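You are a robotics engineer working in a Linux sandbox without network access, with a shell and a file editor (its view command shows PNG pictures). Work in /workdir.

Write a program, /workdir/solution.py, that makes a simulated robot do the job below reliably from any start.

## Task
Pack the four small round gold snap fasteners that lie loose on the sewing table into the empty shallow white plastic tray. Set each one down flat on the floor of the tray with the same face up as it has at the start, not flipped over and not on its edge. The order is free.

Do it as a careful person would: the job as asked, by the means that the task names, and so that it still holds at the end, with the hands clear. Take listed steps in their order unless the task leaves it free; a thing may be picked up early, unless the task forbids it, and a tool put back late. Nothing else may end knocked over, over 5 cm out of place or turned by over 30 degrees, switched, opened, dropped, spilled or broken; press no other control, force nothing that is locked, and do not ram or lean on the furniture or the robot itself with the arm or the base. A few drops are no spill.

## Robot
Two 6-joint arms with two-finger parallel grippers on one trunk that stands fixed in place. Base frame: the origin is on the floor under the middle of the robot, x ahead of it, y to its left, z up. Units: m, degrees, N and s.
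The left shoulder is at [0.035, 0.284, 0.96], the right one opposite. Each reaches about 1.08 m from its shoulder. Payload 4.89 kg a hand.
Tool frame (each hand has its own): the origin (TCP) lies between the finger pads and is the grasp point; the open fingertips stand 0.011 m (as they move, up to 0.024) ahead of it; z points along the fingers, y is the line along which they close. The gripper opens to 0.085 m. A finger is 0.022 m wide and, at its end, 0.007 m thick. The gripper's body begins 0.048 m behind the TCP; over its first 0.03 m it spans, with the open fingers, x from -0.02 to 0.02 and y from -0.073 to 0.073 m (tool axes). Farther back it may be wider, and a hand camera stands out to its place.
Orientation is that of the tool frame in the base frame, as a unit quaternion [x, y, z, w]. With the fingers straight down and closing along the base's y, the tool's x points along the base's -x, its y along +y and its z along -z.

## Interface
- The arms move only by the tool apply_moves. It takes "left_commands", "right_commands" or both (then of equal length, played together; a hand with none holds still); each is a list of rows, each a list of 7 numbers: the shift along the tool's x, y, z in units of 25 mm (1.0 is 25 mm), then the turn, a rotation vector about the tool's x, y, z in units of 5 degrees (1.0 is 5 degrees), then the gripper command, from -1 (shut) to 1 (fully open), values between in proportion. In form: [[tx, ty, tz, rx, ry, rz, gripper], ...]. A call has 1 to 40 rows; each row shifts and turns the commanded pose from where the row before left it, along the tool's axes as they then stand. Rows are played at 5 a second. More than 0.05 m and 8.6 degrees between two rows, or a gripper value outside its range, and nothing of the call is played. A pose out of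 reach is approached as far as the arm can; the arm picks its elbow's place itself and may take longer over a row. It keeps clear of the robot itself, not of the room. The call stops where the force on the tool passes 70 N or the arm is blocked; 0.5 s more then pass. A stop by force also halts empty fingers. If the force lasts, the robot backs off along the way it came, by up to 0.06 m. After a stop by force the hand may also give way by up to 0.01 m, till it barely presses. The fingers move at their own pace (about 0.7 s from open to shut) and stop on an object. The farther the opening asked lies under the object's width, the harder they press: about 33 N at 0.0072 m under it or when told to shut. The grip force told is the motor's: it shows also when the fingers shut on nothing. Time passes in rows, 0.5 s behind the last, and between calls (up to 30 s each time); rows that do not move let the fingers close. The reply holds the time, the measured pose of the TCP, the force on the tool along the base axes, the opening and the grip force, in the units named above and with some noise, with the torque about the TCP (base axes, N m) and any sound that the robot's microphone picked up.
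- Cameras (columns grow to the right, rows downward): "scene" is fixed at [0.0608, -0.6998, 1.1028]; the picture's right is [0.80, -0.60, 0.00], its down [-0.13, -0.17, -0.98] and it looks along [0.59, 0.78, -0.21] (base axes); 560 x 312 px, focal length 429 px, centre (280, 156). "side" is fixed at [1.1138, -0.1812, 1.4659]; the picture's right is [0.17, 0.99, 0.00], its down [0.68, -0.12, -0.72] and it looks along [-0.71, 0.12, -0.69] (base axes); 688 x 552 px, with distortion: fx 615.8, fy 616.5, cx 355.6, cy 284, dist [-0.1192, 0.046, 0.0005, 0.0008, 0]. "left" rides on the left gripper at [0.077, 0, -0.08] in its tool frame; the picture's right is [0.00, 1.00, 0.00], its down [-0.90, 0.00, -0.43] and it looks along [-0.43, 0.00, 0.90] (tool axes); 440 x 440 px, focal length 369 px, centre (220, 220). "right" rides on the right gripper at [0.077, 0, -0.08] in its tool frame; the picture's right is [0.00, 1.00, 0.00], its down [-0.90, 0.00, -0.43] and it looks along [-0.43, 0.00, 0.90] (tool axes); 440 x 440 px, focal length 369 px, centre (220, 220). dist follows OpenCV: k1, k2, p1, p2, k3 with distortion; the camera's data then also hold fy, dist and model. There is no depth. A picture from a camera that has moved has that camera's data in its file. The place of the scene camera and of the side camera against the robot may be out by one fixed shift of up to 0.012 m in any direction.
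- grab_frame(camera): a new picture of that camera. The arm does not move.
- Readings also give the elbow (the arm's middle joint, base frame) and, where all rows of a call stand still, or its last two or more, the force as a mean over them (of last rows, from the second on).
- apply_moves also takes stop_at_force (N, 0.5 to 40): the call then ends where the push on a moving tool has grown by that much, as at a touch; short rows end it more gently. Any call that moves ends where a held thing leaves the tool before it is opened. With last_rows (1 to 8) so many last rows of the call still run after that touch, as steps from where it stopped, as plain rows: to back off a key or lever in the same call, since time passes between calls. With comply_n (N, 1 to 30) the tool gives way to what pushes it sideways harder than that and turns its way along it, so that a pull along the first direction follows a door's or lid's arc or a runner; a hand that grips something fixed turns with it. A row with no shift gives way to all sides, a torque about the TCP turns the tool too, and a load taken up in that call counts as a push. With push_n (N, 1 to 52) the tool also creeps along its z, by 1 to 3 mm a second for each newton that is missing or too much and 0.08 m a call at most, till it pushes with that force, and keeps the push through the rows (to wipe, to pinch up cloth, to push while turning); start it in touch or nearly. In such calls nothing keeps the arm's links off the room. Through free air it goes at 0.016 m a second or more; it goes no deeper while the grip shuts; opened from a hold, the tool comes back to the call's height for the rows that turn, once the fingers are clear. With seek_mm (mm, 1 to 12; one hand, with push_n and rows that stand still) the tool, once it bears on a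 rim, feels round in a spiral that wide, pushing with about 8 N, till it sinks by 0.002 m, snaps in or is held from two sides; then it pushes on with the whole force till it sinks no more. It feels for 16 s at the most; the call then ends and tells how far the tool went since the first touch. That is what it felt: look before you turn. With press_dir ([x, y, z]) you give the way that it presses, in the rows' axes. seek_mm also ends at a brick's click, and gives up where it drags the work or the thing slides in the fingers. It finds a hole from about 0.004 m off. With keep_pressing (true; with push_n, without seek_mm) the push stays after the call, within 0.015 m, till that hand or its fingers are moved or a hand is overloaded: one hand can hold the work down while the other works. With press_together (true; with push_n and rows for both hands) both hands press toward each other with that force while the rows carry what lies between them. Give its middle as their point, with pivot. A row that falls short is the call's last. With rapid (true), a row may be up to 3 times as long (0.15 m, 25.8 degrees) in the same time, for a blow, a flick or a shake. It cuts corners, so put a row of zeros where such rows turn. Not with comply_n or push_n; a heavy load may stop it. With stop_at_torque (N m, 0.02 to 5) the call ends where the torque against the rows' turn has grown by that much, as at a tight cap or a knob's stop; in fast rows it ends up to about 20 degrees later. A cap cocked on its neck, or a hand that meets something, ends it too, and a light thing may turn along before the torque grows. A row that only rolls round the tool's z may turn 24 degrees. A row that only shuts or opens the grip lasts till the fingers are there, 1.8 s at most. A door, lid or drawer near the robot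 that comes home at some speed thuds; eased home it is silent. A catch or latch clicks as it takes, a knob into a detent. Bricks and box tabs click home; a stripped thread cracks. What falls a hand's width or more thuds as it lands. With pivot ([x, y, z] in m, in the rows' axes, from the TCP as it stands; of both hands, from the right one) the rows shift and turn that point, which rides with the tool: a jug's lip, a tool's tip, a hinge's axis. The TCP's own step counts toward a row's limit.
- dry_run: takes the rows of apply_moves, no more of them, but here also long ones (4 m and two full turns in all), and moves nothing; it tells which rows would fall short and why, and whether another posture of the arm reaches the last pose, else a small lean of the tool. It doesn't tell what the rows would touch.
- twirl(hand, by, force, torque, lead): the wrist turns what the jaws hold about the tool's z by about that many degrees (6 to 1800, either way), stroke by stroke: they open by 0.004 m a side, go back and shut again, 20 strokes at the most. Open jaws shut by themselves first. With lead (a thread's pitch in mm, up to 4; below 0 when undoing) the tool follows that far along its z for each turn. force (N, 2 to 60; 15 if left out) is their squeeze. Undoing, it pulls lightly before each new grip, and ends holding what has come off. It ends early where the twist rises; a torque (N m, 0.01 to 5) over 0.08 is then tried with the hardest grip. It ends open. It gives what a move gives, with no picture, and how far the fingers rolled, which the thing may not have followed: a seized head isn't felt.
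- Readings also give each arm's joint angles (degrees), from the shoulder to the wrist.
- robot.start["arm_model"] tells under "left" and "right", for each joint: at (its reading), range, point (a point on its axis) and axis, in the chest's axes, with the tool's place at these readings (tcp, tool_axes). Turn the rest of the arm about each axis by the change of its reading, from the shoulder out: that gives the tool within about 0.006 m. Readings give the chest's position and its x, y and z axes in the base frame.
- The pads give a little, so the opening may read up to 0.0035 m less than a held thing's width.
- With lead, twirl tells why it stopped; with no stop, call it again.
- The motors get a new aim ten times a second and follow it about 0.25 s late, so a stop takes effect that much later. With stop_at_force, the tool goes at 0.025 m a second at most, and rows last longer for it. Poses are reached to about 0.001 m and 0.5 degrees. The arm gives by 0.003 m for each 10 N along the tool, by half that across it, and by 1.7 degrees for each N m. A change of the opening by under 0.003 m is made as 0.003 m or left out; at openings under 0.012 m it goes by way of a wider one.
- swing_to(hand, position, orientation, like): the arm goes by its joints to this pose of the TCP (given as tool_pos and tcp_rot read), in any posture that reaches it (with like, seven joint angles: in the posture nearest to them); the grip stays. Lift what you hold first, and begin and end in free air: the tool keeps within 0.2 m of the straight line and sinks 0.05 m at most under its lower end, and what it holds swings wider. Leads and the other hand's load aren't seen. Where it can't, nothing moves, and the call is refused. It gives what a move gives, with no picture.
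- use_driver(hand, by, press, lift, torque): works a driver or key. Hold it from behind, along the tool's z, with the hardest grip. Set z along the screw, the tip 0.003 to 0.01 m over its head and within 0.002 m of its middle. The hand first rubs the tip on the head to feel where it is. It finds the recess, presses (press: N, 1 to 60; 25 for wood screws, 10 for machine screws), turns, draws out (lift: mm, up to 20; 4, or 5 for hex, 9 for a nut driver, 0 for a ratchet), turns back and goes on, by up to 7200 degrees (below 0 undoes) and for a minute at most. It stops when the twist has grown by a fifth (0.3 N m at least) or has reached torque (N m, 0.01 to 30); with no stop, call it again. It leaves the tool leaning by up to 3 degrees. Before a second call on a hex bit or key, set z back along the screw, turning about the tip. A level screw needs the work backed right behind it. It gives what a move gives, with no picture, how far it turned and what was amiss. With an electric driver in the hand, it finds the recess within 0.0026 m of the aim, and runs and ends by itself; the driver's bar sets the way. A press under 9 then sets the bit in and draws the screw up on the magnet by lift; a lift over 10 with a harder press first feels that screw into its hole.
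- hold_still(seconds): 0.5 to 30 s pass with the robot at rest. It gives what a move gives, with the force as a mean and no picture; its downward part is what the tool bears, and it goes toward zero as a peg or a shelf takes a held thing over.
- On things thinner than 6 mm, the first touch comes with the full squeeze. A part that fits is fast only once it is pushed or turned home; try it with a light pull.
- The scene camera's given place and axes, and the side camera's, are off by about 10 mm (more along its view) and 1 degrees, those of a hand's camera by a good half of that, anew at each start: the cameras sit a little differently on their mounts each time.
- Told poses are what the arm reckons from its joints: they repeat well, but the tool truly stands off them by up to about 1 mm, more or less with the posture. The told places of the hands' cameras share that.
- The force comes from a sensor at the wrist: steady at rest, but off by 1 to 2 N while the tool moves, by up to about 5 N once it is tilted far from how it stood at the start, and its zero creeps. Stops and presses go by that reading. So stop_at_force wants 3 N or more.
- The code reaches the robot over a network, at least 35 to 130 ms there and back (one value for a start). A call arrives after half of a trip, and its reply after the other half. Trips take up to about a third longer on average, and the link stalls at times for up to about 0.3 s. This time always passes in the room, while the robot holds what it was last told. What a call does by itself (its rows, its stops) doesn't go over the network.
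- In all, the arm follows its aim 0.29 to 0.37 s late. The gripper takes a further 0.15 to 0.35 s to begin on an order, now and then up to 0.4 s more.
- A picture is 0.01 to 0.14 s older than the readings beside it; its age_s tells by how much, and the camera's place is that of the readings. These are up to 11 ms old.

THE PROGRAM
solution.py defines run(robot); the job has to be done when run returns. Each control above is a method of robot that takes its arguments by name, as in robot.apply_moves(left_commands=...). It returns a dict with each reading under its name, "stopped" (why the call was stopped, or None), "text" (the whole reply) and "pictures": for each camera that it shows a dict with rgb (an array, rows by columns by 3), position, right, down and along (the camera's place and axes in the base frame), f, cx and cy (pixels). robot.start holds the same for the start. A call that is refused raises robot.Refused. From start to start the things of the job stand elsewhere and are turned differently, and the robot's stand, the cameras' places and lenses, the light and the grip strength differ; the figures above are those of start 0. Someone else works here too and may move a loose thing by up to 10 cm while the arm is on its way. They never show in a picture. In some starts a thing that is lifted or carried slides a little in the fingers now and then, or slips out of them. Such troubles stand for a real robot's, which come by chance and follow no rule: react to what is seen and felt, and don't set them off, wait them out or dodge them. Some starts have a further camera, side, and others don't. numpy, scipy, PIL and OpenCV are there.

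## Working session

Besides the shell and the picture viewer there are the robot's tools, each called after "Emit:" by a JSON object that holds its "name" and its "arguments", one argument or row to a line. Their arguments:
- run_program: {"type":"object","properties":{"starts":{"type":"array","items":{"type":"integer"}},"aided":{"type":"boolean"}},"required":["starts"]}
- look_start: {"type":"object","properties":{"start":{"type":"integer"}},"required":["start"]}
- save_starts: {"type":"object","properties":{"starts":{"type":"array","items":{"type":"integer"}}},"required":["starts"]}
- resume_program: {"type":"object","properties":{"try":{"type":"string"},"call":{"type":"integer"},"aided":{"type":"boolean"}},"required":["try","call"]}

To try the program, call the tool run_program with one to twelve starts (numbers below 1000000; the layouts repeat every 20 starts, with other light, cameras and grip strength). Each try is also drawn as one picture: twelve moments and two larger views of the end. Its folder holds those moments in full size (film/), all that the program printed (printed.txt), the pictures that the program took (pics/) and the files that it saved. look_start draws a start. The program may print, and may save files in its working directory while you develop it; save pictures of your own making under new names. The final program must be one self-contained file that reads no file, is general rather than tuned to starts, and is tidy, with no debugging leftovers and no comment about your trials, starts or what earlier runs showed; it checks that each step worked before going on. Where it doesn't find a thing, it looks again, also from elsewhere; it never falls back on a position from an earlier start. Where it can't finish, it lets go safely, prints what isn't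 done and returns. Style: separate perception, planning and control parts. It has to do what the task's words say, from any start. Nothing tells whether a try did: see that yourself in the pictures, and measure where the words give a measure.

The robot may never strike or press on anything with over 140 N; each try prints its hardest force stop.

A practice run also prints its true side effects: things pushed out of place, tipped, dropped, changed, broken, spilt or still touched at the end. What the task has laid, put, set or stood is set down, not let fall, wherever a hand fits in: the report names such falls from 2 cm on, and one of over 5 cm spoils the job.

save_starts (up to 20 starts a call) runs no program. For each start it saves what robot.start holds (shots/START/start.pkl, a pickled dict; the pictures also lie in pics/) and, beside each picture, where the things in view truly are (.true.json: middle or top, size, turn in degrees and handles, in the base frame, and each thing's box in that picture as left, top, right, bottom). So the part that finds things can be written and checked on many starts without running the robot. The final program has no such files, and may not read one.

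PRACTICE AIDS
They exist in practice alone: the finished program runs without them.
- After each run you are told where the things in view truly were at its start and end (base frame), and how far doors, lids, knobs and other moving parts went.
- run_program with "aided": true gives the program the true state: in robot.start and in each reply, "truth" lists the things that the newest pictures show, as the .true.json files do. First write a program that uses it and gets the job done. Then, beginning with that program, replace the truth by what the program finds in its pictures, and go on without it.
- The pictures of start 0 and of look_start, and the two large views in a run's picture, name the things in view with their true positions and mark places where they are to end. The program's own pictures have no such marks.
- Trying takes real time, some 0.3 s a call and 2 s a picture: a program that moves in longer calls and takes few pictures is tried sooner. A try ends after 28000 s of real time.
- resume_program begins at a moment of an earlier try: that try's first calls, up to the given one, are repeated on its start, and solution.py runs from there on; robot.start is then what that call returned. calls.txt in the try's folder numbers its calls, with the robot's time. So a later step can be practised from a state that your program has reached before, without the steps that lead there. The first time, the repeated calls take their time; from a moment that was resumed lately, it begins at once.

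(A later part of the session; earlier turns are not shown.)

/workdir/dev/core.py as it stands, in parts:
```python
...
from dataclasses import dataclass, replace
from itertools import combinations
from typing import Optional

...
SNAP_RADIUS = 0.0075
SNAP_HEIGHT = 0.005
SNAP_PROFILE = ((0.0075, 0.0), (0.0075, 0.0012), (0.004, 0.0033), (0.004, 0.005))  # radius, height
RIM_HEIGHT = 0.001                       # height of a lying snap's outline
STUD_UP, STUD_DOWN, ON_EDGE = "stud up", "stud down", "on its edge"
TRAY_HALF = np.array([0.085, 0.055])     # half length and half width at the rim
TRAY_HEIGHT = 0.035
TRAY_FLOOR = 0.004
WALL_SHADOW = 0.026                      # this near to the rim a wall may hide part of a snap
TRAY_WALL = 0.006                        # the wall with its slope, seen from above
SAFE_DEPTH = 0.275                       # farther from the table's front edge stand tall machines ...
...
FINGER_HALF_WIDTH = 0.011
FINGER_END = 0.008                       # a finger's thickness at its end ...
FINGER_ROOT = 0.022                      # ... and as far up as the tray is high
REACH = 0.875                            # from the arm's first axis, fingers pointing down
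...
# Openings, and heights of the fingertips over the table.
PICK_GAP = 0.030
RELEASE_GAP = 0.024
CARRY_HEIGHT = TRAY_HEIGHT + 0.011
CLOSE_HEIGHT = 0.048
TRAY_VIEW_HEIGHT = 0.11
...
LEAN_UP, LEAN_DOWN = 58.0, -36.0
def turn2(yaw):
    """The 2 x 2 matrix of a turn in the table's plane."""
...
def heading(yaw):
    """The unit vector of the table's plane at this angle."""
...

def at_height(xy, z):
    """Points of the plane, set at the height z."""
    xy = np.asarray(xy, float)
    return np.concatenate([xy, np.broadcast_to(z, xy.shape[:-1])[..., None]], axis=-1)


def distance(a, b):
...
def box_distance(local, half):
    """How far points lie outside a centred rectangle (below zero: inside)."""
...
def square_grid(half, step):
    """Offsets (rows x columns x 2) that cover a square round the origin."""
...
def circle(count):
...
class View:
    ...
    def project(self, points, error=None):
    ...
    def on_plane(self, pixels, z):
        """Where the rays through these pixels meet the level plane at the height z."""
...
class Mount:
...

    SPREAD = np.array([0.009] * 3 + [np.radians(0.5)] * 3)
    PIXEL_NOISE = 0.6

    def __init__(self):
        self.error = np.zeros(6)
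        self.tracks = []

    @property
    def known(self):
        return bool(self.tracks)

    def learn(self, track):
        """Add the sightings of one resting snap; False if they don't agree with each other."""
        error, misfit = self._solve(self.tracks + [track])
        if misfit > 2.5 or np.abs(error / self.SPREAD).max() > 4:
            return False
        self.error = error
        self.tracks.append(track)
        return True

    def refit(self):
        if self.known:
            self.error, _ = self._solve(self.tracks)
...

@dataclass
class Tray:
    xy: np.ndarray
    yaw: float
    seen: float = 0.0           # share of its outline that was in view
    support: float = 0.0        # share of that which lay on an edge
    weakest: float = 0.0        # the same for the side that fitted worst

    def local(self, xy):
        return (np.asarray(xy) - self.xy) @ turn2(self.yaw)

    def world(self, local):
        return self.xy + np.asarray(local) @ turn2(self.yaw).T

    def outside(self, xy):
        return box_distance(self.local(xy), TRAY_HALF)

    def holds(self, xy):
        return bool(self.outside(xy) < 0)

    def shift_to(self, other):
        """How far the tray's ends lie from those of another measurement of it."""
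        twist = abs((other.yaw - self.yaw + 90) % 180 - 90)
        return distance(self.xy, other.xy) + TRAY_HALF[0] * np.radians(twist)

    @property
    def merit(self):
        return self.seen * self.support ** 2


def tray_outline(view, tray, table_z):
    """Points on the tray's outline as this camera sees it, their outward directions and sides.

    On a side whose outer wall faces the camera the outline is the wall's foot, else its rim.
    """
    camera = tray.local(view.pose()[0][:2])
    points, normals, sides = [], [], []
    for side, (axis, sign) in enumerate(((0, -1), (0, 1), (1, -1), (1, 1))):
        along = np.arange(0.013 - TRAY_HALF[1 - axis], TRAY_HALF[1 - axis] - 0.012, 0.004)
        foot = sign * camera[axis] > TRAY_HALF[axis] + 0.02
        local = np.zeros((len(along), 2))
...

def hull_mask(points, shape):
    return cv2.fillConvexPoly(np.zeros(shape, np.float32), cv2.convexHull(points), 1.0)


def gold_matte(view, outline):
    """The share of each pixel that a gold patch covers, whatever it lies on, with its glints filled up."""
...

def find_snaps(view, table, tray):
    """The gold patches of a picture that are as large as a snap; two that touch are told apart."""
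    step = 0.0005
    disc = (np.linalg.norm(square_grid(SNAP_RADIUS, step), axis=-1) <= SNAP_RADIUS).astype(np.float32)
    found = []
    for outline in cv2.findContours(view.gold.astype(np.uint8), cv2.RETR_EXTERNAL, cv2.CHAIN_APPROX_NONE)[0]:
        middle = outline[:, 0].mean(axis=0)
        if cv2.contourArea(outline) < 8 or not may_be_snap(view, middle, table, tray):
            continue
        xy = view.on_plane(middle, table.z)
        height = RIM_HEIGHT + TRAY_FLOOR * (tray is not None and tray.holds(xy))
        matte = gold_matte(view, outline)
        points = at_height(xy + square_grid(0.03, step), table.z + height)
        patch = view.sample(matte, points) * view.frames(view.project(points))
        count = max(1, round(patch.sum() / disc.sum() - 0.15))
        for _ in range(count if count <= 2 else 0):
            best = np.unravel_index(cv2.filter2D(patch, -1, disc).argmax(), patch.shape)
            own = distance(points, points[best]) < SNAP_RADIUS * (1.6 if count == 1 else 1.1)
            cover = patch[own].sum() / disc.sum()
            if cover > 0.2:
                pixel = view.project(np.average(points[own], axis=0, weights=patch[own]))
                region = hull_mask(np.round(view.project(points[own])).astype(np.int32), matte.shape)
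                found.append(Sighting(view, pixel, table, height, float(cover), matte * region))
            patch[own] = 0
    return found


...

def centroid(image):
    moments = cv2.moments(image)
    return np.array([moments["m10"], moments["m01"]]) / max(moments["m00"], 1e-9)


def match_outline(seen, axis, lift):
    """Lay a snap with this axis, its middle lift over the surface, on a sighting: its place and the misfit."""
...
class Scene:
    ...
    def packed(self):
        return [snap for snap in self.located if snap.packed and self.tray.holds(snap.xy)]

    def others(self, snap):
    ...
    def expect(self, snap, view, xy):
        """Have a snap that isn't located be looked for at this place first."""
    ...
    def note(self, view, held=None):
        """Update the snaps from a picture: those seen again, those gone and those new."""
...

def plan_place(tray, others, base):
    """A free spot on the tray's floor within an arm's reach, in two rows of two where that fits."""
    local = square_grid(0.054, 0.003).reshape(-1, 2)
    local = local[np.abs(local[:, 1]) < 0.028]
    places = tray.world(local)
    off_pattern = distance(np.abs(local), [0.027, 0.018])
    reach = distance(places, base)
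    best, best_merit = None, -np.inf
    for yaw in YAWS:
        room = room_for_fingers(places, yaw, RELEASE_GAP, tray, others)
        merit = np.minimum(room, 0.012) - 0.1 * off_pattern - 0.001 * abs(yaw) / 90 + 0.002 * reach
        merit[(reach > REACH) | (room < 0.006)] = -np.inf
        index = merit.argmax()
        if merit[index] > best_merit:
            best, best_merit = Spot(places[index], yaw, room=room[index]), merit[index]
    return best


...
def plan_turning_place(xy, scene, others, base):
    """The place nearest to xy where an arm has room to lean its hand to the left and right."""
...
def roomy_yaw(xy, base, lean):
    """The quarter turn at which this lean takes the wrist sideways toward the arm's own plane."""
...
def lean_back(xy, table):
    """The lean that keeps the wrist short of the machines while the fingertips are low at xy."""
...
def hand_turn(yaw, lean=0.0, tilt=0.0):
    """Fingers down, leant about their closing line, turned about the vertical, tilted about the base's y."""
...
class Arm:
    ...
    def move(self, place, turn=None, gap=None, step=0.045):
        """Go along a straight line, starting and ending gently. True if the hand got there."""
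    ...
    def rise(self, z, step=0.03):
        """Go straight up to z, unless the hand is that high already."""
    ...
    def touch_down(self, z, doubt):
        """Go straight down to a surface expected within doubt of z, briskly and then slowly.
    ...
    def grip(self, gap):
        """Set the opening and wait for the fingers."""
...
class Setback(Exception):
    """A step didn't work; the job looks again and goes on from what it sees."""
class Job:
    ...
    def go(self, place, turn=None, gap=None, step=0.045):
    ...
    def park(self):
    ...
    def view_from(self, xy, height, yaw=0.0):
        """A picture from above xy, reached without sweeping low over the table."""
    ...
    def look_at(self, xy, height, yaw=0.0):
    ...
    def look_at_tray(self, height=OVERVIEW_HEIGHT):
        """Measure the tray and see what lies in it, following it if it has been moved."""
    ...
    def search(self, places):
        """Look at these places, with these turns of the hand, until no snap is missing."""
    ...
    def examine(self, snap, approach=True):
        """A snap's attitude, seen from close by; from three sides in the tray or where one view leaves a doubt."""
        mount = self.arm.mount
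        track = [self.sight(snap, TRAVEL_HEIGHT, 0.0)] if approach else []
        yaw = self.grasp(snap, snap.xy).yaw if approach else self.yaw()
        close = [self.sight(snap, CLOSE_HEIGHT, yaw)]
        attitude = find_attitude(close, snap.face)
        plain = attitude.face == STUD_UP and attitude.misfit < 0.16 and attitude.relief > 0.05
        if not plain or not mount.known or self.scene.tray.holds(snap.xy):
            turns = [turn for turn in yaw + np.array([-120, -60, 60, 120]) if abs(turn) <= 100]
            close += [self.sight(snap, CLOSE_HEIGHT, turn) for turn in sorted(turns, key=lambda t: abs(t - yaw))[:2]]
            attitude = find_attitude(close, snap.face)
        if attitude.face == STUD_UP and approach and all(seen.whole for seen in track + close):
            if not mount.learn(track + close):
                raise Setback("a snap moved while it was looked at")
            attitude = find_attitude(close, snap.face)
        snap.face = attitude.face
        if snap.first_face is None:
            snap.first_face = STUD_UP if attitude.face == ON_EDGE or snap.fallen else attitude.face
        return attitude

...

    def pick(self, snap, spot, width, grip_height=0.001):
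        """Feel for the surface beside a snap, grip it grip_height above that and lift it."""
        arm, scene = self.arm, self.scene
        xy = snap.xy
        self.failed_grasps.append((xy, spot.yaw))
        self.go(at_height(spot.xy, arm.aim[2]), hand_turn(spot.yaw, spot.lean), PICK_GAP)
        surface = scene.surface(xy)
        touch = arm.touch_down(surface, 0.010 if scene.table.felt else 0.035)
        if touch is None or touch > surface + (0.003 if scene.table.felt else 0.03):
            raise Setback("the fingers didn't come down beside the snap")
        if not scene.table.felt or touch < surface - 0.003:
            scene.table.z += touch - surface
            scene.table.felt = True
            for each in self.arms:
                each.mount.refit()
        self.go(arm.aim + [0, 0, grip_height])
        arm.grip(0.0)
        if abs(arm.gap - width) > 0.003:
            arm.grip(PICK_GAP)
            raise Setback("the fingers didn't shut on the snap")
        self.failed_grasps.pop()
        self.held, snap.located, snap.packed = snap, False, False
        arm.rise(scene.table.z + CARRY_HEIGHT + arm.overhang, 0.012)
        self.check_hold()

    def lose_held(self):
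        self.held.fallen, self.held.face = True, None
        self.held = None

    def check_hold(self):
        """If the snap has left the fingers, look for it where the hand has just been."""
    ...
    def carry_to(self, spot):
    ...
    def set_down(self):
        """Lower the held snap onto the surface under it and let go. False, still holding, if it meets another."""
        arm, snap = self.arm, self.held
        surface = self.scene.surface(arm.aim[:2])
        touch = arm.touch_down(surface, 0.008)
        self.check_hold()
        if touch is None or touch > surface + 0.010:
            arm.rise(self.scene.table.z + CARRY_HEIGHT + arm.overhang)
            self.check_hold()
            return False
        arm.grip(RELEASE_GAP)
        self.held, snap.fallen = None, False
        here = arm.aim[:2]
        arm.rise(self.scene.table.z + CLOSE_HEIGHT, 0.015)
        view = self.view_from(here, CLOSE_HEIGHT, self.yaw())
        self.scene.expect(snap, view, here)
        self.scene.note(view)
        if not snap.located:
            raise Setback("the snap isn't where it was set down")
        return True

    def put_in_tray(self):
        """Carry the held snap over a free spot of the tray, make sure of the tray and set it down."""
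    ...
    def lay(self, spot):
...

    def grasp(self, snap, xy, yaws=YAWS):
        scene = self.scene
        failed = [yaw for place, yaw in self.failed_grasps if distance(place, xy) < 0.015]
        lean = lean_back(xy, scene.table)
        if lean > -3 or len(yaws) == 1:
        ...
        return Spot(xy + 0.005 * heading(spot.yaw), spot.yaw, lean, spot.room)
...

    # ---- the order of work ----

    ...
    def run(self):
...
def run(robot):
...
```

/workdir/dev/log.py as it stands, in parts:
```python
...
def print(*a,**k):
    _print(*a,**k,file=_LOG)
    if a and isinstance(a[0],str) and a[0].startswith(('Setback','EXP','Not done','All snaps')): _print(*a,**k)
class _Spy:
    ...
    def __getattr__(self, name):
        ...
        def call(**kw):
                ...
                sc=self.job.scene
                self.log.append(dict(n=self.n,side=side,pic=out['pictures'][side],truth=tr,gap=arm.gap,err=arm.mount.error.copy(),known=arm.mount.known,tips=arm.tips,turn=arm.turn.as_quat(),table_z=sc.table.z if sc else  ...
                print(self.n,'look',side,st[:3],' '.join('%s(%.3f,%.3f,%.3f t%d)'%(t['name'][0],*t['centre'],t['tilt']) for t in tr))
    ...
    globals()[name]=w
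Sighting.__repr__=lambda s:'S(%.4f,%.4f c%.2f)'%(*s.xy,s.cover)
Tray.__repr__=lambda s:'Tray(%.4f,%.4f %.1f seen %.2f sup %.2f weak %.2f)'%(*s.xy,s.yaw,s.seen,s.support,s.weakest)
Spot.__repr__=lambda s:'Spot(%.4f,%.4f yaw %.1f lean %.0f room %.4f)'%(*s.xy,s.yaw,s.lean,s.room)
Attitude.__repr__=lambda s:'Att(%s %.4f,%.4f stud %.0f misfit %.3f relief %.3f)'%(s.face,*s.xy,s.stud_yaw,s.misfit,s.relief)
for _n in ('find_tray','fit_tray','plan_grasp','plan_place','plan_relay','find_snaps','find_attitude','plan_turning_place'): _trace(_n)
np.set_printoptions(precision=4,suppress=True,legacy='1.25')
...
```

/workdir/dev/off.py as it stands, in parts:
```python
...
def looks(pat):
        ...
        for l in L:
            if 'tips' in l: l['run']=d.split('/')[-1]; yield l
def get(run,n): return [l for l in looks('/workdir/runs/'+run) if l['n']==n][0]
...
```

View /workdir/runs/010_start15/film.png

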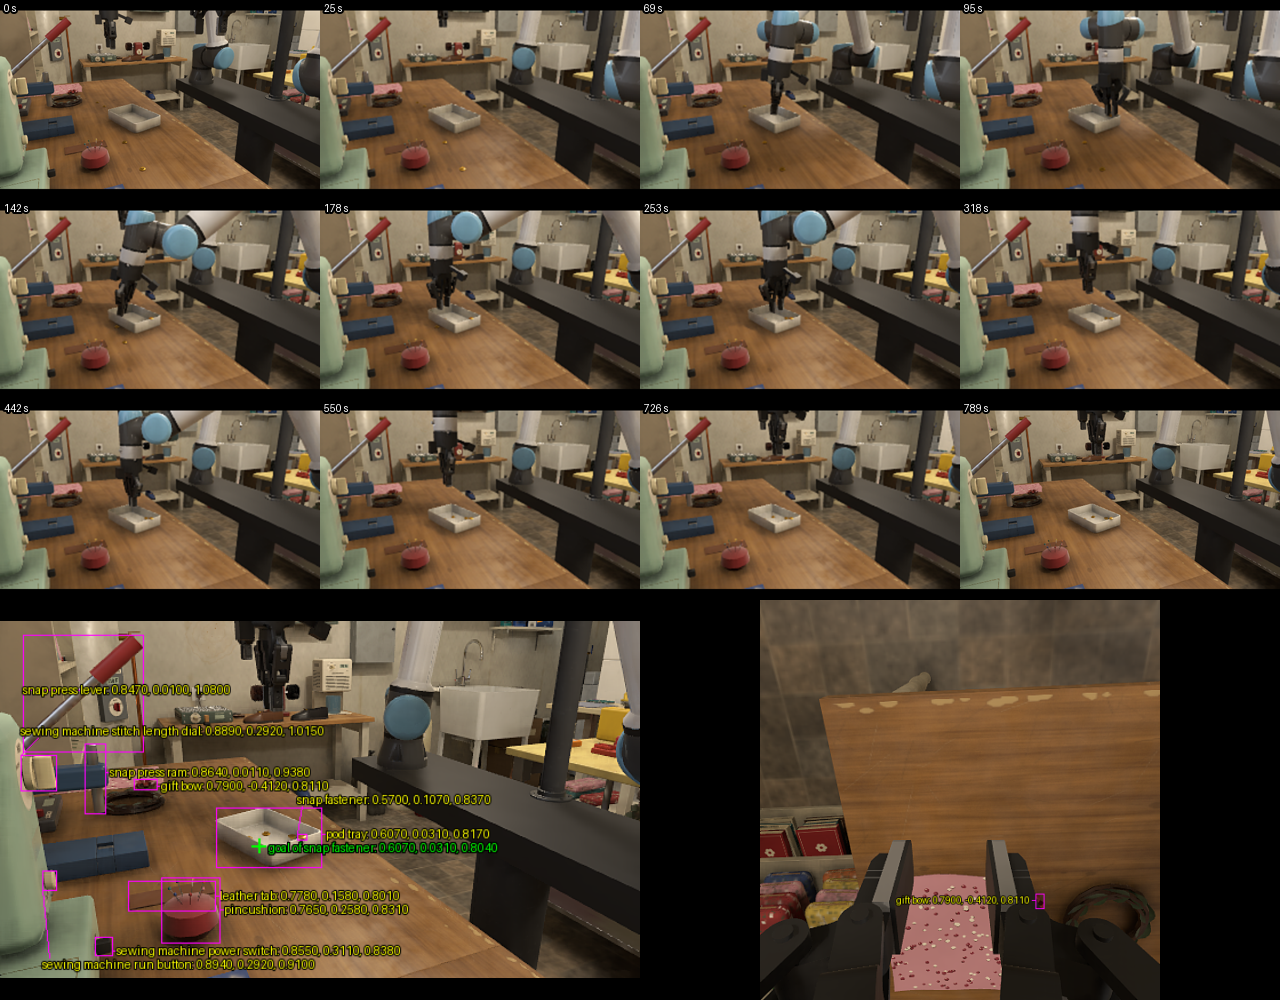

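```bash
cd /workdir/dev; cp core.py core_v4.py; python3 - <<'E'
s=open('core.py').read()
def rep(a,b,n=1):
    global s
    assert s.count(a)==n,(a,s.count(a))
    s=s.replace(a,b)
def between(a,b,new):
    global s
    i=s.index(a); j=s.index(b,i)
    s=s[:i]+new+s[j:]
rep("from itertools import combinations\n","from itertools import combinations, product\n")
rep("RIM_HEIGHT = 0.001                       # height of a lying snap's outline","OUTLINE_HEIGHT = 0.001                   # height of a lying snap's outline")
s=s.replace("RIM_HEIGHT","OUTLINE_HEIGHT")
rep("TRAY_WALL = 0.006                        # the wall with its slope, seen from above","TRAY_WALL = 0.004")
rep("PICK_GAP = 0.030\n","PICK_GAP = 0.030\nTIGHT_GAP = 0.021\nDRAG_GAP = 0.050\n")
# rim detection
rep('''    @property
    def whole(self):
        return self.cover > 0.7
''','''    @property
    def whole(self):
        return self.cover > 0.7

    @property
    def on_rim(self):
        return self.height > TRAY_HEIGHT
''')
rep('''def find_snaps(view, table, tray):''','''def resting_level(view, matte, table, tray):
    """The height over the table of what a gold patch lies on: the table, the tray's floor or its rim."""
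    if tray is None:
        return 0.0
    pixel, rim = centroid(matte), table.z + TRAY_HEIGHT
    xy = view.on_plane(pixel, rim + OUTLINE_HEIGHT)
    full = cv2.contourArea(view.project(at_height(xy + SNAP_RADIUS * circle(24), rim)).astype(np.float32))
    if abs(tray.outside(xy) + TRAY_WALL / 2) < TRAY_WALL and 0.9 < matte.sum() / full < 1.3:
        return TRAY_HEIGHT
    return TRAY_FLOOR * tray.holds(view.on_plane(pixel, table.z + TRAY_FLOOR))


def find_snaps(view, table, tray):''')
rep('''        xy = view.on_plane(middle, table.z)
        height = OUTLINE_HEIGHT + TRAY_FLOOR * (tray is not None and tray.holds(xy))
        matte = gold_matte(view, outline)
        points = at_height(xy + square_grid(0.03, step), table.z + height)
''','''        matte = gold_matte(view, outline)
        height = resting_level(view, matte, table, tray) + OUTLINE_HEIGHT
        points = at_height(view.on_plane(middle, table.z + height) + square_grid(0.03, step), table.z + height)
''')
cent='''def centroid(image):
    moments = cv2.moments(image)
    return np.array([moments["m10"], moments["m01"]]) / max(moments["m00"], 1e-9)


'''
rep(cent,'')
rep("def hull_mask(",cent+"def hull_mask(")
rep('''        return [snap for snap in self.located if snap.packed and self.tray.holds(snap.xy)]
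''','''        return [snap for snap in self.located if snap.packed and self.in_tray(snap)]

    def in_tray(self, snap):
        return self.tray.holds(snap.xy) and not snap.seen.on_rim
''')
# planning
between("@dataclass\nclass Spot:","def plan_place(",'''@dataclass
class Spot:
    """Where the fingertips come down, with the hand's turn (0: closing along the base's y), lean and opening."""
    xy: np.ndarray
    yaw: float
    lean: float = 0.0
    gap: float = PICK_GAP
    room: float = np.inf


YAWS = np.arange(-90.0, 90.1, 7.5)
SHIFTS = (0.0, -0.003, 0.003, -0.006, 0.006, -0.008, 0.008)     # of the snap across the fingers' width
LEAST_ROOM = 0.0015


def wrap(yaw):
    """The turn within a quarter turn of straight ahead that closes the fingers along the same line."""
    return (yaw + 90) % 180 - 90


def room_for_fingers(xy, yaw, gap, tray, others, least_gap=0.0):
    """For each place, the fingers' least clearance from the tray's walls and other snaps between two openings."""
    xy = np.atleast_2d(xy)
    near, far = least_gap / 2, gap / 2 + FINGER_END
    outline = np.array(list(product([-FINGER_HALF_WIDTH, FINGER_HALF_WIDTH],
                                    np.linspace(near, gap / 2 + FINGER_ROOT, 5))))
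    rooms = []
    for axes in (turn2(yaw), turn2(yaw + 180)):
        outside = tray.outside(xy[..., None, :] + outline @ axes.T)
        rooms.append(np.maximum(-outside.max(axis=-1) - TRAY_WALL, outside.min(axis=-1)))
        rooms += [box_distance((other - xy) @ axes - [0, (far + near) / 2], [FINGER_HALF_WIDTH, (far - near) / 2])
                  - SNAP_RADIUS for other in others]
    return np.min(rooms, axis=0)


def plan_grasp(xy, yaws, tray, others, failed_yaws=()):
    """Of the grasps at these turns, the one with room for the fingers that is best centred and least turned."""
    options = []
    for yaw, shift, gap in product(yaws, SHIFTS, (PICK_GAP, TIGHT_GAP)):
        place = xy + shift * heading(yaw)
        room = room_for_fingers(place, yaw, gap, tray, others)[0]
        tried = sum(abs(yaw - failed) < 25 for failed in failed_yaws)
        merit = (min(room, 0.012) + 3 * min(room, LEAST_ROOM) - 0.7 * abs(shift) - 0.2 * (PICK_GAP - gap)
                 - 0.002 * abs(yaw) / 90 - 0.004 * tried)
        options.append((merit, Spot(place, yaw, gap=gap, room=room)))
    return max(options, key=lambda option: option[0])[1]


def plan_drag(xy, tray, others):
    """For a hemmed-in snap: where the open hand rests one fingertip on it, and the shift that draws it clear."""
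    pulls = 0.035 * circle(24)
    paths = np.linspace(0, 1, 5)[:, None, None] * pulls
    gain = np.max([room_for_fingers(xy + pulls, yaw, PICK_GAP, tray, others) for yaw in YAWS], axis=0)
    gain = np.where((tray.outside(xy + pulls) < 0) == tray.holds(xy), np.minimum(gain, 0.012), -np.inf)
    for other in others:
        gain += np.minimum(distance(xy + paths[1:], other).min(axis=0) - 2 * SNAP_RADIUS, 0)
    options = []
    for yaw, shift, side, inset in product(wrap(tray.yaw + YAWS[1::2] - YAWS[1]), SHIFTS, (-1, 1), (0.0035, 0.001)):
        start = xy + turn2(yaw) @ [shift, side * (DRAG_GAP / 2 + inset)]
        room = room_for_fingers(start + paths, yaw, DRAG_GAP, tray, others, DRAG_GAP).min(axis=0)
        merit = gain + 4 * np.minimum(room, 0.003) - 0.5 * abs(shift) + inset - 0.002 * abs(yaw) / 90
        best = merit.argmax()
        options.append((merit[best], Spot(start, yaw, gap=DRAG_GAP, room=room[best]), pulls[best]))
    return max(options, key=lambda option: option[0])[1:]


''')
rep("merit = np.minimum(room, 0.012) - 0.1 * off_pattern","merit = np.minimum(room, 0.013) - 0.1 * off_pattern")
rep("(room < 0.006)] = -np.inf","(room < 0.007)] = -np.inf")
rep('''        twist = abs((other.yaw - self.yaw + 90) % 180 - 90)
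        return distance(self.xy, other.xy) + TRAY_HALF[0] * np.radians(twist)
''','''        return distance(self.xy, other.xy) + TRAY_HALF[0] * np.radians(abs(wrap(other.yaw - self.yaw)))
''')
w='''def wrap(yaw):
    """The turn within a quarter turn of straight ahead that closes the fingers along the same line."""
    return (yaw + 90) % 180 - 90


'''
rep(w,'')
rep("def at_height(",'''def wrap(yaw):
    """The angle between -90 and 90 of the same line."""
    return (yaw + 90) % 180 - 90


def at_height(''')
# job
rep('''        if attitude.face == STUD_UP and approach and all(seen.whole for seen in track + close):
            if not mount.learn(track + close):
''','''        track += close
        clear = all(seen.whole and seen.height == track[0].height for seen in track) and not snap.seen.on_rim
        if approach and clear and attitude.face == STUD_UP and not (mount.known and snap.fallen):
            if not mount.learn(track):
''')
rep('''    def pick(self, snap, spot, width, grip_height=0.001):
        """Feel for the surface beside a snap, grip it grip_height above that and lift it."""''','''    def pick(self, snap, spot, least_width=2 * SNAP_RADIUS, grip_height=0.001):
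        """Feel for the surface beside a snap, grip it grip_height above that and lift it."""''')
rep('''hand_turn(spot.yaw, spot.lean), PICK_GAP)
        surface = scene.surface(xy)
''','''hand_turn(spot.yaw, spot.lean), spot.gap)
        surface = snap.seen.z - OUTLINE_HEIGHT
''')
rep('''        if not scene.table.felt or touch < surface - 0.003:
''','''        if not snap.seen.on_rim and (not scene.table.felt or touch < surface - 0.003):
''')
rep('''        if abs(arm.gap - width) > 0.003:
            arm.grip(PICK_GAP)
''','''        if not least_width - 0.003 < arm.gap < 2 * SNAP_RADIUS + 0.003:
            arm.grip(spot.gap)
''')
rep('''    def lose_held(self):''','''    def drag(self, snap, xy):
        """Rest one fingertip on a hemmed-in snap and draw it to where the fingers fit round it."""
        arm, scene = self.arm, self.scene
        spot, pull = plan_drag(xy, scene.tray, scene.others(snap))
        self.go(at_height(spot.xy, arm.aim[2]), hand_turn(spot.yaw), spot.gap)
        touch = arm.touch_down(snap.seen.z + SNAP_RADIUS, 0.011)
        if touch is None or touch > snap.seen.z + 2 * SNAP_RADIUS + 0.003:
            raise Setback("the finger didn't come down on the snap")
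        snap.fallen, snap.face = True, None
        arm.move(arm.aim - [0, 0, 0.0006])
        arm.move(arm.aim + at_height(pull, 0.0), step=0.004)
        snap.located = False
        self.find_again(snap, xy + pull, 0.0)
        if distance(snap.xy, xy) < 0.005:
            raise Setback("the snap didn't follow the finger")

    def find_again(self, snap, xy, yaw):
        """Lift the hand off a snap that it has left at xy and see where it lies."""
        self.arm.rise(self.scene.table.z + CLOSE_HEIGHT, 0.015)
        view = self.view_from(xy, CLOSE_HEIGHT, yaw)
        self.scene.expect(snap, view, xy)
        self.scene.note(view)
        if not snap.located:
            self.search([(xy, 0.0), (xy, 60.0), (xy, -60.0)])
            raise Setback("the snap isn't where it was left")

    def lose_held(self):''')
rep('''        here = arm.aim[:2]
        arm.rise(self.scene.table.z + CLOSE_HEIGHT, 0.015)
        view = self.view_from(here, CLOSE_HEIGHT, self.yaw())
        self.scene.expect(snap, view, here)
        self.scene.note(view)
        if not snap.located:
            raise Setback("the snap isn't where it was set down")
        return True
''','''        self.find_again(snap, arm.aim[:2], self.yaw())
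        return True
''')
between("    def grasp(self, snap, xy, yaws=YAWS):","    # ---- the order of work",'''    def grasp(self, snap, xy, yaw=None):
        """The best grasp of a snap at xy, at any turn of the hand or at the given one."""
        tray, others = self.scene.tray, self.scene.others(snap)
        if snap.seen.on_rim:
            on_long_wall = np.argmax(np.abs(tray.local(xy)) - TRAY_HALF)
            return Spot(xy, wrap(tray.yaw + 90 * on_long_wall))
        failed = [turn for place, turn in self.failed_grasps if distance(place, xy) < 0.015]
        yaws = wrap(tray.yaw + YAWS) if yaw is None else np.array([yaw])
        lean = lean_back(xy, self.scene.table)
        if lean > -3 or yaw is not None:
            return plan_grasp(xy, yaws, tray, others, failed)
        spot = plan_grasp(xy, yaws[np.abs(yaws) <= 30], tray, others, failed)
        return replace(spot, xy=xy + 0.005 * heading(spot.yaw), lean=lean)

    def fits(self, spot):
        """Whether the fingers have room at a grasp; each one that failed there asks for more."""
        failures = sum(distance(place, spot.xy) < 0.015 for place, _ in self.failed_grasps)
        return spot.room >= LEAST_ROOM + 0.003 * failures

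    def turn_over(self, snap, attitude):
        """Bring a fallen snap a step nearer to its first face: from its back to its edge, from there flat."""
        scene, base = self.scene, self.arm.base
        place = plan_turning_place(attitude.xy, scene, scene.others(snap), base)
        if place is None:
            raise Setback("there is no room to turn a snap over")
        spot = Spot(place, 0.0)
        if attitude.face == ON_EDGE:
            by_rim = self.grasp(snap, attitude.xy, wrap(attitude.stud_yaw))
            if self.fits(by_rim):
                self.pick(snap, by_rim, SNAP_HEIGHT, 0.0035)
                stud_ahead = heading(by_rim.yaw) @ heading(attitude.stud_yaw) > 0
                lean = LEAN_DOWN if stud_ahead == (snap.first_face == STUD_UP) else 45.0
                spot = Spot(place, roomy_yaw(place, base, lean), lean)
            else:
                self.pick(snap, self.grasp(snap, attitude.xy), SNAP_HEIGHT)
        elif distance(place, attitude.xy) > 0.015:
            self.pick(snap, self.grasp(snap, attitude.xy))
        else:
            yaw = roomy_yaw(place, base, LEAN_UP)
            corner = FINGER_HALF_WIDTH * np.cos(np.radians(LEAN_UP)) + 0.0007
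            self.pick(snap, Spot(attitude.xy - corner * heading(yaw), yaw, LEAN_UP), grip_height=0.0006)
            spot = Spot(place, yaw, LEAN_DOWN)
        if distance(spot.xy, self.arm.aim[:2]) > 0.03:
            self.carry_to(Spot(spot.xy, spot.yaw))
        snap.face = None
        self.lay(spot)

    def lies_right(self, snap, attitude):
        """Whether a snap lies by itself, flat on the tray's floor and with its first face up."""
        alone = all(distance(other, attitude.xy) > 1.9 * SNAP_RADIUS for other in self.scene.others(snap))
        flat = attitude.misfit < 0.12 or not snap.fallen
        return self.scene.in_tray(snap) and attitude.face == snap.first_face and alone and flat

    def advance(self, snap):
        """Take one snap a step further: into the tray if it lies right, else toward lying right."""
        attitude = self.examine(snap)
        spot = self.grasp(snap, attitude.xy)
        if self.lies_right(snap, attitude) and not (snap.fallen and spot.room > 0.005 and self.fits(spot)):
            snap.packed = True
        elif not self.fits(spot):
            self.drag(snap, attitude.xy)
        elif attitude.face != snap.first_face:
            self.turn_over(snap, attitude)
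        else:
            self.pick(snap, spot)
            self.put_in_tray()
            if self.scene.in_tray(snap):
                snap.packed = self.lies_right(snap, self.examine(snap, approach=False))
                self.look_at_tray()

''')
open('core.py','w').write(s)
l=open('log.py').read()
l=l.replace("'plan_grasp','plan_place'","'plan_grasp','plan_drag','plan_place'").replace("lean %.0f room %.4f)'%(*s.xy,s.yaw,s.lean,s.room)","lean %.0f gap %.3f room %.4f)'%(*s.xy,s.yaw,s.lean,s.gap,s.room)").replace("c%.2f)'%(*s.xy,s.cover)","c%.2f%s)'%(*s.xy,s.cover,' RIM'*s.on_rim)")
l=l.replace("pic=out['pictures'][side],","pic=dict(out['pictures'][side],rgb=cv2.imencode('.png',np.asarray(out['pictures'][side]['rgb'],np.uint8))[1]),")
open('log.py','w').write(l)
o=open('off.py').read()
o=o.replace("            if 'tips' in l:","            if l['pic']['rgb'].ndim<3: l['pic']['rgb']=cv2.imdecode(l['pic']['rgb'],1)\n            if 'tips' in l:")
open('off.py','w').write(o)
E
cat show.py; cat > t9.py <<'E'
from off import *
import time
tray=C.Tray(np.array([0.6,0.0]),20.0)
for loc,oth in (([0.0735,0.0435],[]),([0.06,-0.0435],[[0.062,-0.016]]),([0,0.0485],[]),([0.0785,0.0],[[0.027,0.018],[0.027,-0.018]]),([0.0,0.0435],[]),([-0.035,0.021],[[-0.052,0.027]]),([0.0,0.0],[[0.012,0.0]]),([0.0,0.0625],[])):
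    xy=tray.world(loc); others=[tray.world(o) for o in oth]
    t0=time.time(); g=C.plan_grasp(xy,C.wrap(tray.yaw+C.YAWS),tray,others); t1=time.time()
    sp,pull=C.plan_drag(xy,tray,others); t2=time.time()
    print(loc,'grasp',np.round(tray.local(g.xy),4),round(g.yaw-20),g.gap,round(g.room,4),'| drag',np.round(tray.local(sp.xy),4),round(sp.yaw-20),round(sp.room,4),'to',np.round(tray.local(xy+pull),3),'t %.2f %.2f'%(t1-t0,t2-t1))
others=[]
for k in range(4):
    t0=time.time(); p=C.plan_place(tray,others,np.array([0.03,0.2])); others.append(p.xy); print(np.round(tray.local(p.xy),3),p.yaw,p.room,time.time()-t0)
E
python3 t9.py
```

```text
import sys,pickle,cv2,numpy as np
L=pickle.load(open(sys.argv[1]+'/looks.pkl','rb'))
lo,hi=int(sys.argv[2]),int(sys.argv[3]); cols=int(sys.argv[4]) if len(sys.argv)>4 else 4
ims=[]
for l in L:
    if lo<=l['n']<=hi:
        im=l['pic']['rgb'][...,::-1].copy(); cv2.putText(im,'%d %s %s'%(l['n'],l['side'][0],'/'.join(s[:9] for s in l['stack'][1:3])),(5,18),0,0.5,(0,255,0),1); ims.append(im)
while len(ims)%cols: ims.append(np.zeros_like(ims[0]))
cv2.imwrite('/workdir/pics/a.png',np.vstack([np.hstack(ims[k:k+cols]) for k in range(0,len(ims),cols)]))
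[0.0735, 0.0435] grasp [0.0735 0.0435] -45 0.03 -0.0037 | drag [0.0655 0.072 ] 0 0.004 to [0.062 0.011] t 0.02 0.08
[0.06, -0.0435] grasp [ 0.0655 -0.0412] 22 0.03 -0.0096 | drag [ 0.06  -0.072] 0 0.004 to [ 0.027 -0.032] t 0.03 0.09
[0, 0.0485] grasp [0.     0.0405] -90 0.03 -0.0005 | drag [0.     0.0745] 0 0.0015 to [-0.027  0.026] t 0.02 0.08
[0.0785, 0.0] grasp [0.0705 0.    ] 0 0.03 -0.0005 | drag [ 0.1045 -0.    ] -90 0.0015 to [0.046 0.012] t 0.03 0.10
[0.0, 0.0435] grasp [-0.      0.0355] -90 0.03 0.0045 | drag [-0.     0.072] 0 0.004 to [-0.027  0.021] t 0.02 0.08
[-0.035, 0.021] grasp [-0.0301  0.0147] -52 0.03 0.0046 | drag [-0.0148  0.0008] 45 0.0043 to [-0.     0.018] t 0.03 0.09
[0.0, 0.0] grasp [-0.008  0.   ] 0 0.03 0.0015 | drag [ 0.026 -0.   ] -90 0.0035 to [-0.029  0.02 ] t 0.03 0.09
[0.0, 0.0625] grasp [-0.      0.0705] -90 0.03 0.0045 | drag [-0.     0.034] 0 0.004 to [0.027 0.085] t 0.02 0.08
[ 0.027 -0.018] -60.0 0.016263076676190053 0.02543807029724121
[0.027 0.018] -60.0 0.016263076676190053 0.027998924255371094
[-0.027 -0.018] -60.0 0.01626307667619006 0.031586408615112305
[-0.027  0.018] -60.0 0.016263076676190046 0.03284502029418945
```

```bash
cd /workdir/dev; sed -i "s/im=l\['pic'\]\['rgb'\]\[...,::-1\].copy()/im=(l['pic']['rgb'] if l['pic']['rgb'].ndim==3 else cv2.imdecode(l['pic']['rgb'],1))[...,::-1].copy()/" show.py
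cat > exp_drop.py <<'E'

# forced drops: the fingers are opened at carrying height near the tray
def dev_main(job):
    rng=np.random.default_rng(int(abs(job.robot.start['pictures']['left']['rgb'].astype(int).sum()))%100000+EXP_SEED)
    orig=job.put_in_tray; state=dict(n=0)
    def status(tag):
        print('EXP',tag,' '.join('(%d,%d z%d t%d)'%(*np.round(1000*job.scene.tray.local(t['centre'][:2])),round(1000*t['centre'][2])-800,t['tilt']) for t in job.robot.truth if t['name'][0]=='s' and job.scene.tray.outside(np.array(t['centre'][:2]))<0.03))
    def put():
        if state['n']<EXP_DROPS and rng.random()<0.8:
            state['n']+=1
            tray=job.scene.tray; inside=[o for o in job.scene.others(job.held) if tray.holds(o)]
            for _ in range(50):
                kind=rng.choice(EXP_KINDS); sign=rng.choice([-1,1],2)
                if kind=='corner': loc=sign*(TRAY_HALF-0.013)
                elif kind=='wall': loc=rng.uniform(-1,1,2)*(TRAY_HALF-0.013); k=rng.integers(2); loc[k]=sign[k]*(TRAY_HALF[k]-0.008)
                elif kind=='rim': loc=rng.uniform(-1,1,2)*(TRAY_HALF-0.013); k=rng.integers(2); loc[k]=sign[k]*(TRAY_HALF[k]-0.002)
                elif kind=='snap' and inside: loc=tray.local(inside[rng.integers(len(inside))])+rng.uniform(-0.007,0.007,2)
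                else: loc=rng.uniform(-1,1,2)*(TRAY_HALF-0.013)
                xy=tray.world(loc)
                if distance(xy,job.arm.base)<REACH-0.03: break
            lean=0 if kind=='rim' else rng.choice([0,rng.uniform(-30,45)])
            job.carry_to(Spot(xy,rng.uniform(-60,60),lean))
            job.arm.grip(0.022); job.arm.grip(0.0)
            try: job.check_hold()
            finally: status('drop '+kind)
        orig()
    job.put_in_tray=put
    job.run()
    job.look_at(job.scene.tray.xy,0.17)
    status('end')
    job.park()
EXP_DROPS=3; EXP_SEED=0; EXP_KINDS=['corner','corner','wall','rim','snap']
E
cd ..; sed -i "s/('Setback','EXP','Not done','All snaps')): _print/('Setback','EXP','Not done','All snaps','Stopped')) and 'slipped' not in str(a): _print/" dev/log.py; cat dev/core.py dev/log.py dev/exp_drop.py > solution.py; python3 -c "import solution"; rm -f log.txt
```

```text
(no output)
```

Emit:
{"name": "run_program", "arguments": {
  "starts": [1,4,9,15],
  "aided": true
}}

```text
start 1: the program ran to its end; ended at 303 s after 158 calls; force stops 0; side effects: none; picture: runs/011_start1/film.png
truly, at the start (base frame, m): snap fastener middle [0.717, -0.337, 0.802], turned 141.0 degrees; pod tray top [0.685, -0.011, 0.804], turned 73.0 degrees; snap fastener middle [0.684, -0.404, 0.802], turned -28.0 degrees; snap fastener middle [0.65, 0.128, 0.802], turned -32.0 degrees; snap fastener middle [0.743, 0.349, 0.802], turned 31.0 degrees; pincushion middle [0.847, 0.203, 0.831], turned 87.0 degrees; gift bow middle [0.813, -0.466, 0.811], turned 87.0 degrees; pod tray middle [0.685, -0.011, 0.817], turned 73.0 degrees; sewing machine stitch length dial middle [0.974, 0.226, 1.015], turned to 60.0 degrees (shut 0.0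, open 120.0); little wreath middle [0.859, -0.338, 0.811], turned 87.0 degrees; leather tab middle [0.852, 0.103, 0.801], turned 177.0 degrees; quilted coaster middle [0.87, 0.352, 0.802], turned 87.0 degrees; sewing machine power switch middle [0.942, 0.248, 0.838], slid to 0.0 (shut 0.0, open 0.018); snap press lever middle [0.907, -0.05, 1.08], turned to -0.0 degrees (shut 0.0, open 40.0); sewing machine hand wheel middle [1.035, 0.16, 1.015], turned to -0.0 degrees (shut 0.0, open 360.0); quilted coaster middle [0.877, 0.492, 0.802], turned 87.0 degrees
truly, at the end (base frame, m): snap fastener middle [0.711, 0.011, 0.806], turned 137.0 degrees; pod tray top [0.685, -0.011, 0.804], turned 73.0 degrees; snap fastener middle [0.744, 0.035, 0.806], turned -98.0 degrees; snap fastener middle [0.692, -0.04, 0.806], turned -8.0 degrees; snap fastener middle [0.63, -0.069, 0.806], turned 83.0 degrees; gift bow middle [0.813, -0.466, 0.811], turned 87.0 degrees
truly, parts that move: sewing machine stitch length dial turns from 0 (shut) to 120 (open) degrees: 60 at the start, 60 to 60 on the way, 60 at the end; sewing machine power switch slides from 0 (shut) to 18 (open) mm: 0 at the start, 0 to 0 on the way, 0 at the end; snap press lever turns from 0 (shut) to 40 (open) degrees: -0 at the start, -0 to -0 on the way, -0 at the end; sewing machine hand wheel turns from 0 (shut) to 360 (open) degrees: -0 at the start, -0 to -0 on the way, -0 at the end; snap press ram slides from 0 (shut) to 60 (open) mm: -0 at the start, -0 to -0 on the way, -0 at the end
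Setback: the fingers didn't shut on the snap
Setback: a snap isn't where it was
EXP drop corner (28,-21 z6 t0) (-72,33 z6 t0)
EXP drop corner (30,-20 z6 t0) (62,-45 z6 t0) (-25,-17 z6 t0) (-71,33 z6 t0)
All snaps lie in the tray.
EXP end (30,-20 z6 t0) (62,-45 z6 t0) (-24,-17 z6 t0) (-70,34 z6 t0)

start 4: the program ran to its end; ended at 710 s after 370 calls; force stops 0; side effects: none; picture: runs/011_start4/film.png
truly, at the start (base frame, m): snap fastener middle [0.671, -0.202, 0.802], turned -92.0 degrees; pod tray top [0.594, 0.044, 0.804], turned -101.0 degrees; snap fastener middle [0.711, 0.0, 0.802], turned 45.0 degrees; snap fastener middle [0.639, 0.252, 0.802], turned 59.0 degrees; snap fastener middle [0.532, 0.396, 0.802], turned 68.0 degrees; pincushion middle [0.805, 0.286, 0.831], turned 93.0 degrees; sewing machine stitch length dial middle [0.928, 0.323, 1.015], turned to 60.0 degrees (shut 0.0, open 120.0); quilted coaster middle [0.811, 0.436, 0.802], turned 93.0 degrees; sewing machine run button middle [0.933, 0.323, 0.91], slid to -0.0 (shut 0.0, open 0.004); sewing machine power switch middle [0.894, 0.341, 0.838], slid to 0.0 (shut 0.0, open 0.018); pod tray middle [0.594, 0.044, 0.817], turned -101.0 degrees; leather tab middle [0.821, 0.186, 0.801], turned -177.0 degrees; thread spool middle [0.987, 0.427, 1.096], turned 93.0 degrees; quilted coaster middle [0.803, 0.576, 0.802], turned 93.0 degrees; sewing machine hand wheel middle [0.996, 0.264, 1.015], turned to -0.0 degrees (shut 0.0, open 360.0); little wreath middle [0.876, -0.251, 0.811], turned 93.0 degrees
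truly, at the end (base frame, m): snap fastener middle [0.613, 0.068, 0.806], turned 138.0 degrees; pod tray top [0.594, 0.044, 0.804], turned -101.0 degrees; snap fastener middle [0.569, 0.021, 0.806], turned -76.0 degrees; snap fastener middle [0.605, 0.015, 0.806], turned 70.0 degrees; snap fastener middle [0.567, 0.021, 0.811], turned 98.0 degrees; thimble middle [0.762, 0.674, 0.811], turned 93.0 degrees; quilted coaster middle [0.803, 0.576, 0.802], turned 93.0 degrees
truly, parts that move: sewing machine stitch length dial turns from 0 (shut) to 120 (open) degrees: 60 at the start, 60 to 60 on the way, 60 at the end; sewing machine run button slides from 0 (shut) to 4 (open) mm: -0 at the start, -0 to -0 on the way, -0 at the end; sewing machine power switch slides from 0 (shut) to 18 (open) mm: 0 at the start, 0 to 0 on the way, 0 at the end; sewing machine hand wheel turns from 0 (shut) to 360 (open) degrees: -0 at the start, -0 to -0 on the way, -0 at the end; snap press lever turns from 0 (shut) to 40 (open) degrees: -0 at the start, -0 to -0 on the way, -0 at the end; snap press ram slides from 0 (shut) to 60 (open) mm: -0 at the start, -0 to -0 on the way, -0 at the end; glue gun stand switch slides from 0 (shut) to 18 (open) mm: 0 at the start, 0 to 0 on the way, 0 at the end; glue gun trigger slides from 0 (shut) to 12 (open) mm: -0 at the start, -0 to -0 on the way, -0 at the end
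EXP drop rim (113,-43 z2 t0)
EXP drop corner (113,-43 z2 t0) (49,37 z6 t0)
EXP drop snap (113,-43 z2 t0) (49,37 z6 t0) (46,41 z11 t0)
Setback: the snap isn't where it was left
Not done: 1 snaps aren't packed.
EXP end (28,-14 z6 t0) (-27,20 z6 t0) (-26,-16 z6 t0) (-27,22 z11 t0)

start 9: the program ran to its end; ended at 545 s after 291 calls; force stops 0; side effects: none; picture: runs/011_start9/film.png
truly, at the start (base frame, m): snap fastener middle [0.563, -0.113, 0.802], turned -107.0 degrees; pod tray top [0.67, 0.047, 0.804], turned 128.0 degrees; snap fastener middle [0.71, -0.221, 0.802], turned -44.0 degrees; snap fastener middle [0.488, 0.22, 0.802], turned -161.0 degrees; snap fastener middle [0.707, 0.328, 0.802], turned 119.0 degrees; sewing machine stitch length dial middle [0.914, 0.354, 1.015], turned to 60.0 degrees (shut 0.0, open 120.0); pincushion middle [0.792, 0.313, 0.831], turned 95.0 degrees; sewing machine run button middle [0.919, 0.354, 0.91], slid to -0.0 (shut 0.0, open 0.004); pod tray middle [0.67, 0.047, 0.817], turned 128.0 degrees; sewing machine power switch middle [0.879, 0.371, 0.838], slid to 0.0 (shut 0.0, open 0.018); quilted coaster middle [0.794, 0.464, 0.802], turned 95.0 degrees; sewing machine hand wheel middle [0.984, 0.297, 1.015], turned to -0.0 degrees (shut 0.0, open 360.0); leather tab middle [0.811, 0.214, 0.801], turned -175.0 degrees; snap press lever middle [0.887, 0.07, 1.08], turned to -0.0 degrees (shut 0.0, open 40.0); little wreath middle [0.88, -0.221, 0.811], turned 95.0 degrees; sewing machine middle [0.966, 0.499, 0.943], turned -85.0 degrees
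truly, at the end (base frame, m): snap fastener middle [0.664, -0.012, 0.806], turned 23.0 degrees; pod tray top [0.66, 0.019, 0.804], turned 132.0 degrees; snap fastener middle [0.637, 0.097, 0.806], turned 151.0 degrees; snap fastener middle [0.69, 0.012, 0.806], turned -128.0 degrees; snap fastener middle [0.653, 0.051, 0.806], turned -127.0 degrees; quilted coaster middle [0.794, 0.464, 0.802], turned 95.0 degrees
truly, parts that move: sewing machine stitch length dial turns from 0 (shut) to 120 (open) degrees: 60 at the start, 60 to 60 on the way, 60 at the end; sewing machine run button slides from 0 (shut) to 4 (open) mm: -0 at the start, -0 to -0 on the way, -0 at the end; sewing machine power switch slides from 0 (shut) to 18 (open) mm: 0 at the start, 0 to 0 on the way, 0 at the end; sewing machine hand wheel turns from 0 (shut) to 360 (open) degrees: -0 at the start, -0 to -0 on the way, -0 at the end; snap press lever turns from 0 (shut) to 40 (open) degrees: -0 at the start, -0 to -0 on the way, -0 at the end; snap press ram slides from 0 (shut) to 60 (open) mm: -0 at the start, -0 to -0 on the way, -0 at the end; glue gun stand switch slides from 0 (shut) to 18 (open) mm: 0 at the start, 0 to 0 on the way, 0 at the end; glue gun trigger slides from 0 (shut) to 12 (open) mm: -0 at the start, -0 to -0 on the way, -0 at the end
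EXP drop corner 
EXP drop corner (-82,38 z6 t180) (-43,45 z11 t90)
Setback: the fingers didn't shut on the snap
Setback: a snap isn't where it was
EXP drop corner (39,-32 z11 t90) (-82,38 z6 t180) (-43,45 z11 t90)
All snaps lie in the tray.
EXP end (27,-18 z6 t0) (-72,36 z6 t180) (27,18 z6 t0) (-27,17 z6 t0)

start 15: the program ran to its end; ended at 550 s after 286 calls; force stops 0; side effects: none; picture: runs/011_start15/film.png
truly, at the start (base frame, m): snap fastener middle [0.696, -0.234, 0.802], turned 113.0 degrees; pod tray top [0.607, 0.032, 0.804], turned -70.0 degrees; snap fastener middle [0.676, -0.171, 0.802], turned 105.0 degrees; snap fastener middle [0.665, 0.313, 0.802], turned -73.0 degrees; snap fastener middle [0.673, 0.169, 0.802], turned -3.0 degrees; little wreath middle [0.825, -0.281, 0.811], turned 92.0 degrees; snap press lever middle [0.847, 0.01, 1.08], turned to -0.0 degrees (shut 0.0, open 40.0); gift bow middle [0.79, -0.412, 0.811], turned 92.0 degrees; pod tray middle [0.607, 0.032, 0.817], turned -70.0 degrees; snap press ram middle [0.864, 0.011, 0.938], slid to -0.0 (shut 0.0, open 0.06); pincushion middle [0.765, 0.258, 0.831], turned 92.0 degrees; sewing machine stitch length dial middle [0.889, 0.292, 1.015], turned to 60.0 degrees (shut 0.0, open 120.0); glue gun stand switch middle [0.982, -0.19, 0.833], slid to 0.0 (shut 0.0, open 0.018); quilted coaster middle [0.774, 0.408, 0.802], turned 92.0 degrees; leather tab middle [0.778, 0.158, 0.801], turned -178.0 degrees
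truly, at the end (base frame, m): snap fastener middle [0.579, 0.051, 0.806], turned 27.0 degrees; pod tray top [0.607, 0.032, 0.804], turned -70.0 degrees; snap fastener middle [0.614, 0.062, 0.806], turned 108.0 degrees; snap fastener middle [0.631, 0.012, 0.806], turned -60.0 degrees; snap fastener middle [0.597, 0.0, 0.806], turned 32.0 degrees; quilted coaster middle [0.769, 0.548, 0.802], turned 92.0 degrees; quilted coaster middle [0.774, 0.408, 0.802], turned 92.0 degrees; gift bow middle [0.79, -0.412, 0.811], turned 92.0 degrees
truly, parts that move: snap press lever turns from 0 (shut) to 40 (open) degrees: -0 at the start, -0 to -0 on the way, -0 at the end; snap press ram slides from 0 (shut) to 60 (open) mm: -0 at the start, -0 to -0 on the way, 0 at the end; sewing machine stitch length dial turns from 0 (shut) to 120 (open) degrees: 60 at the start, 60 to 60 on the way, 60 at the end; glue gun stand switch slides from 0 (shut) to 18 (open) mm: 0 at the start, 0 to 0 on the way, 0 at the end; sewing machine power switch slides from 0 (shut) to 18 (open) mm: 0 at the start, 0 to 0 on the way, 0 at the end; sewing machine run button slides from 0 (shut) to 4 (open) mm: -0 at the start, -0 to -0 on the way, -0 at the end; sewing machine hand wheel turns from 0 (shut) to 360 (open) degrees: -0 at the start, -0 to -0 on the way, -0 at the end
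EXP drop snap (-31,-39 z6 t180)
Setback: the right hand didn't get to its aim
EXP drop snap 
All snaps lie in the tray.
EXP end (-27,-19 z6 t0) (-26,18 z6 t0) (27,18 z6 t0) (27,-19 z6 t0)
```

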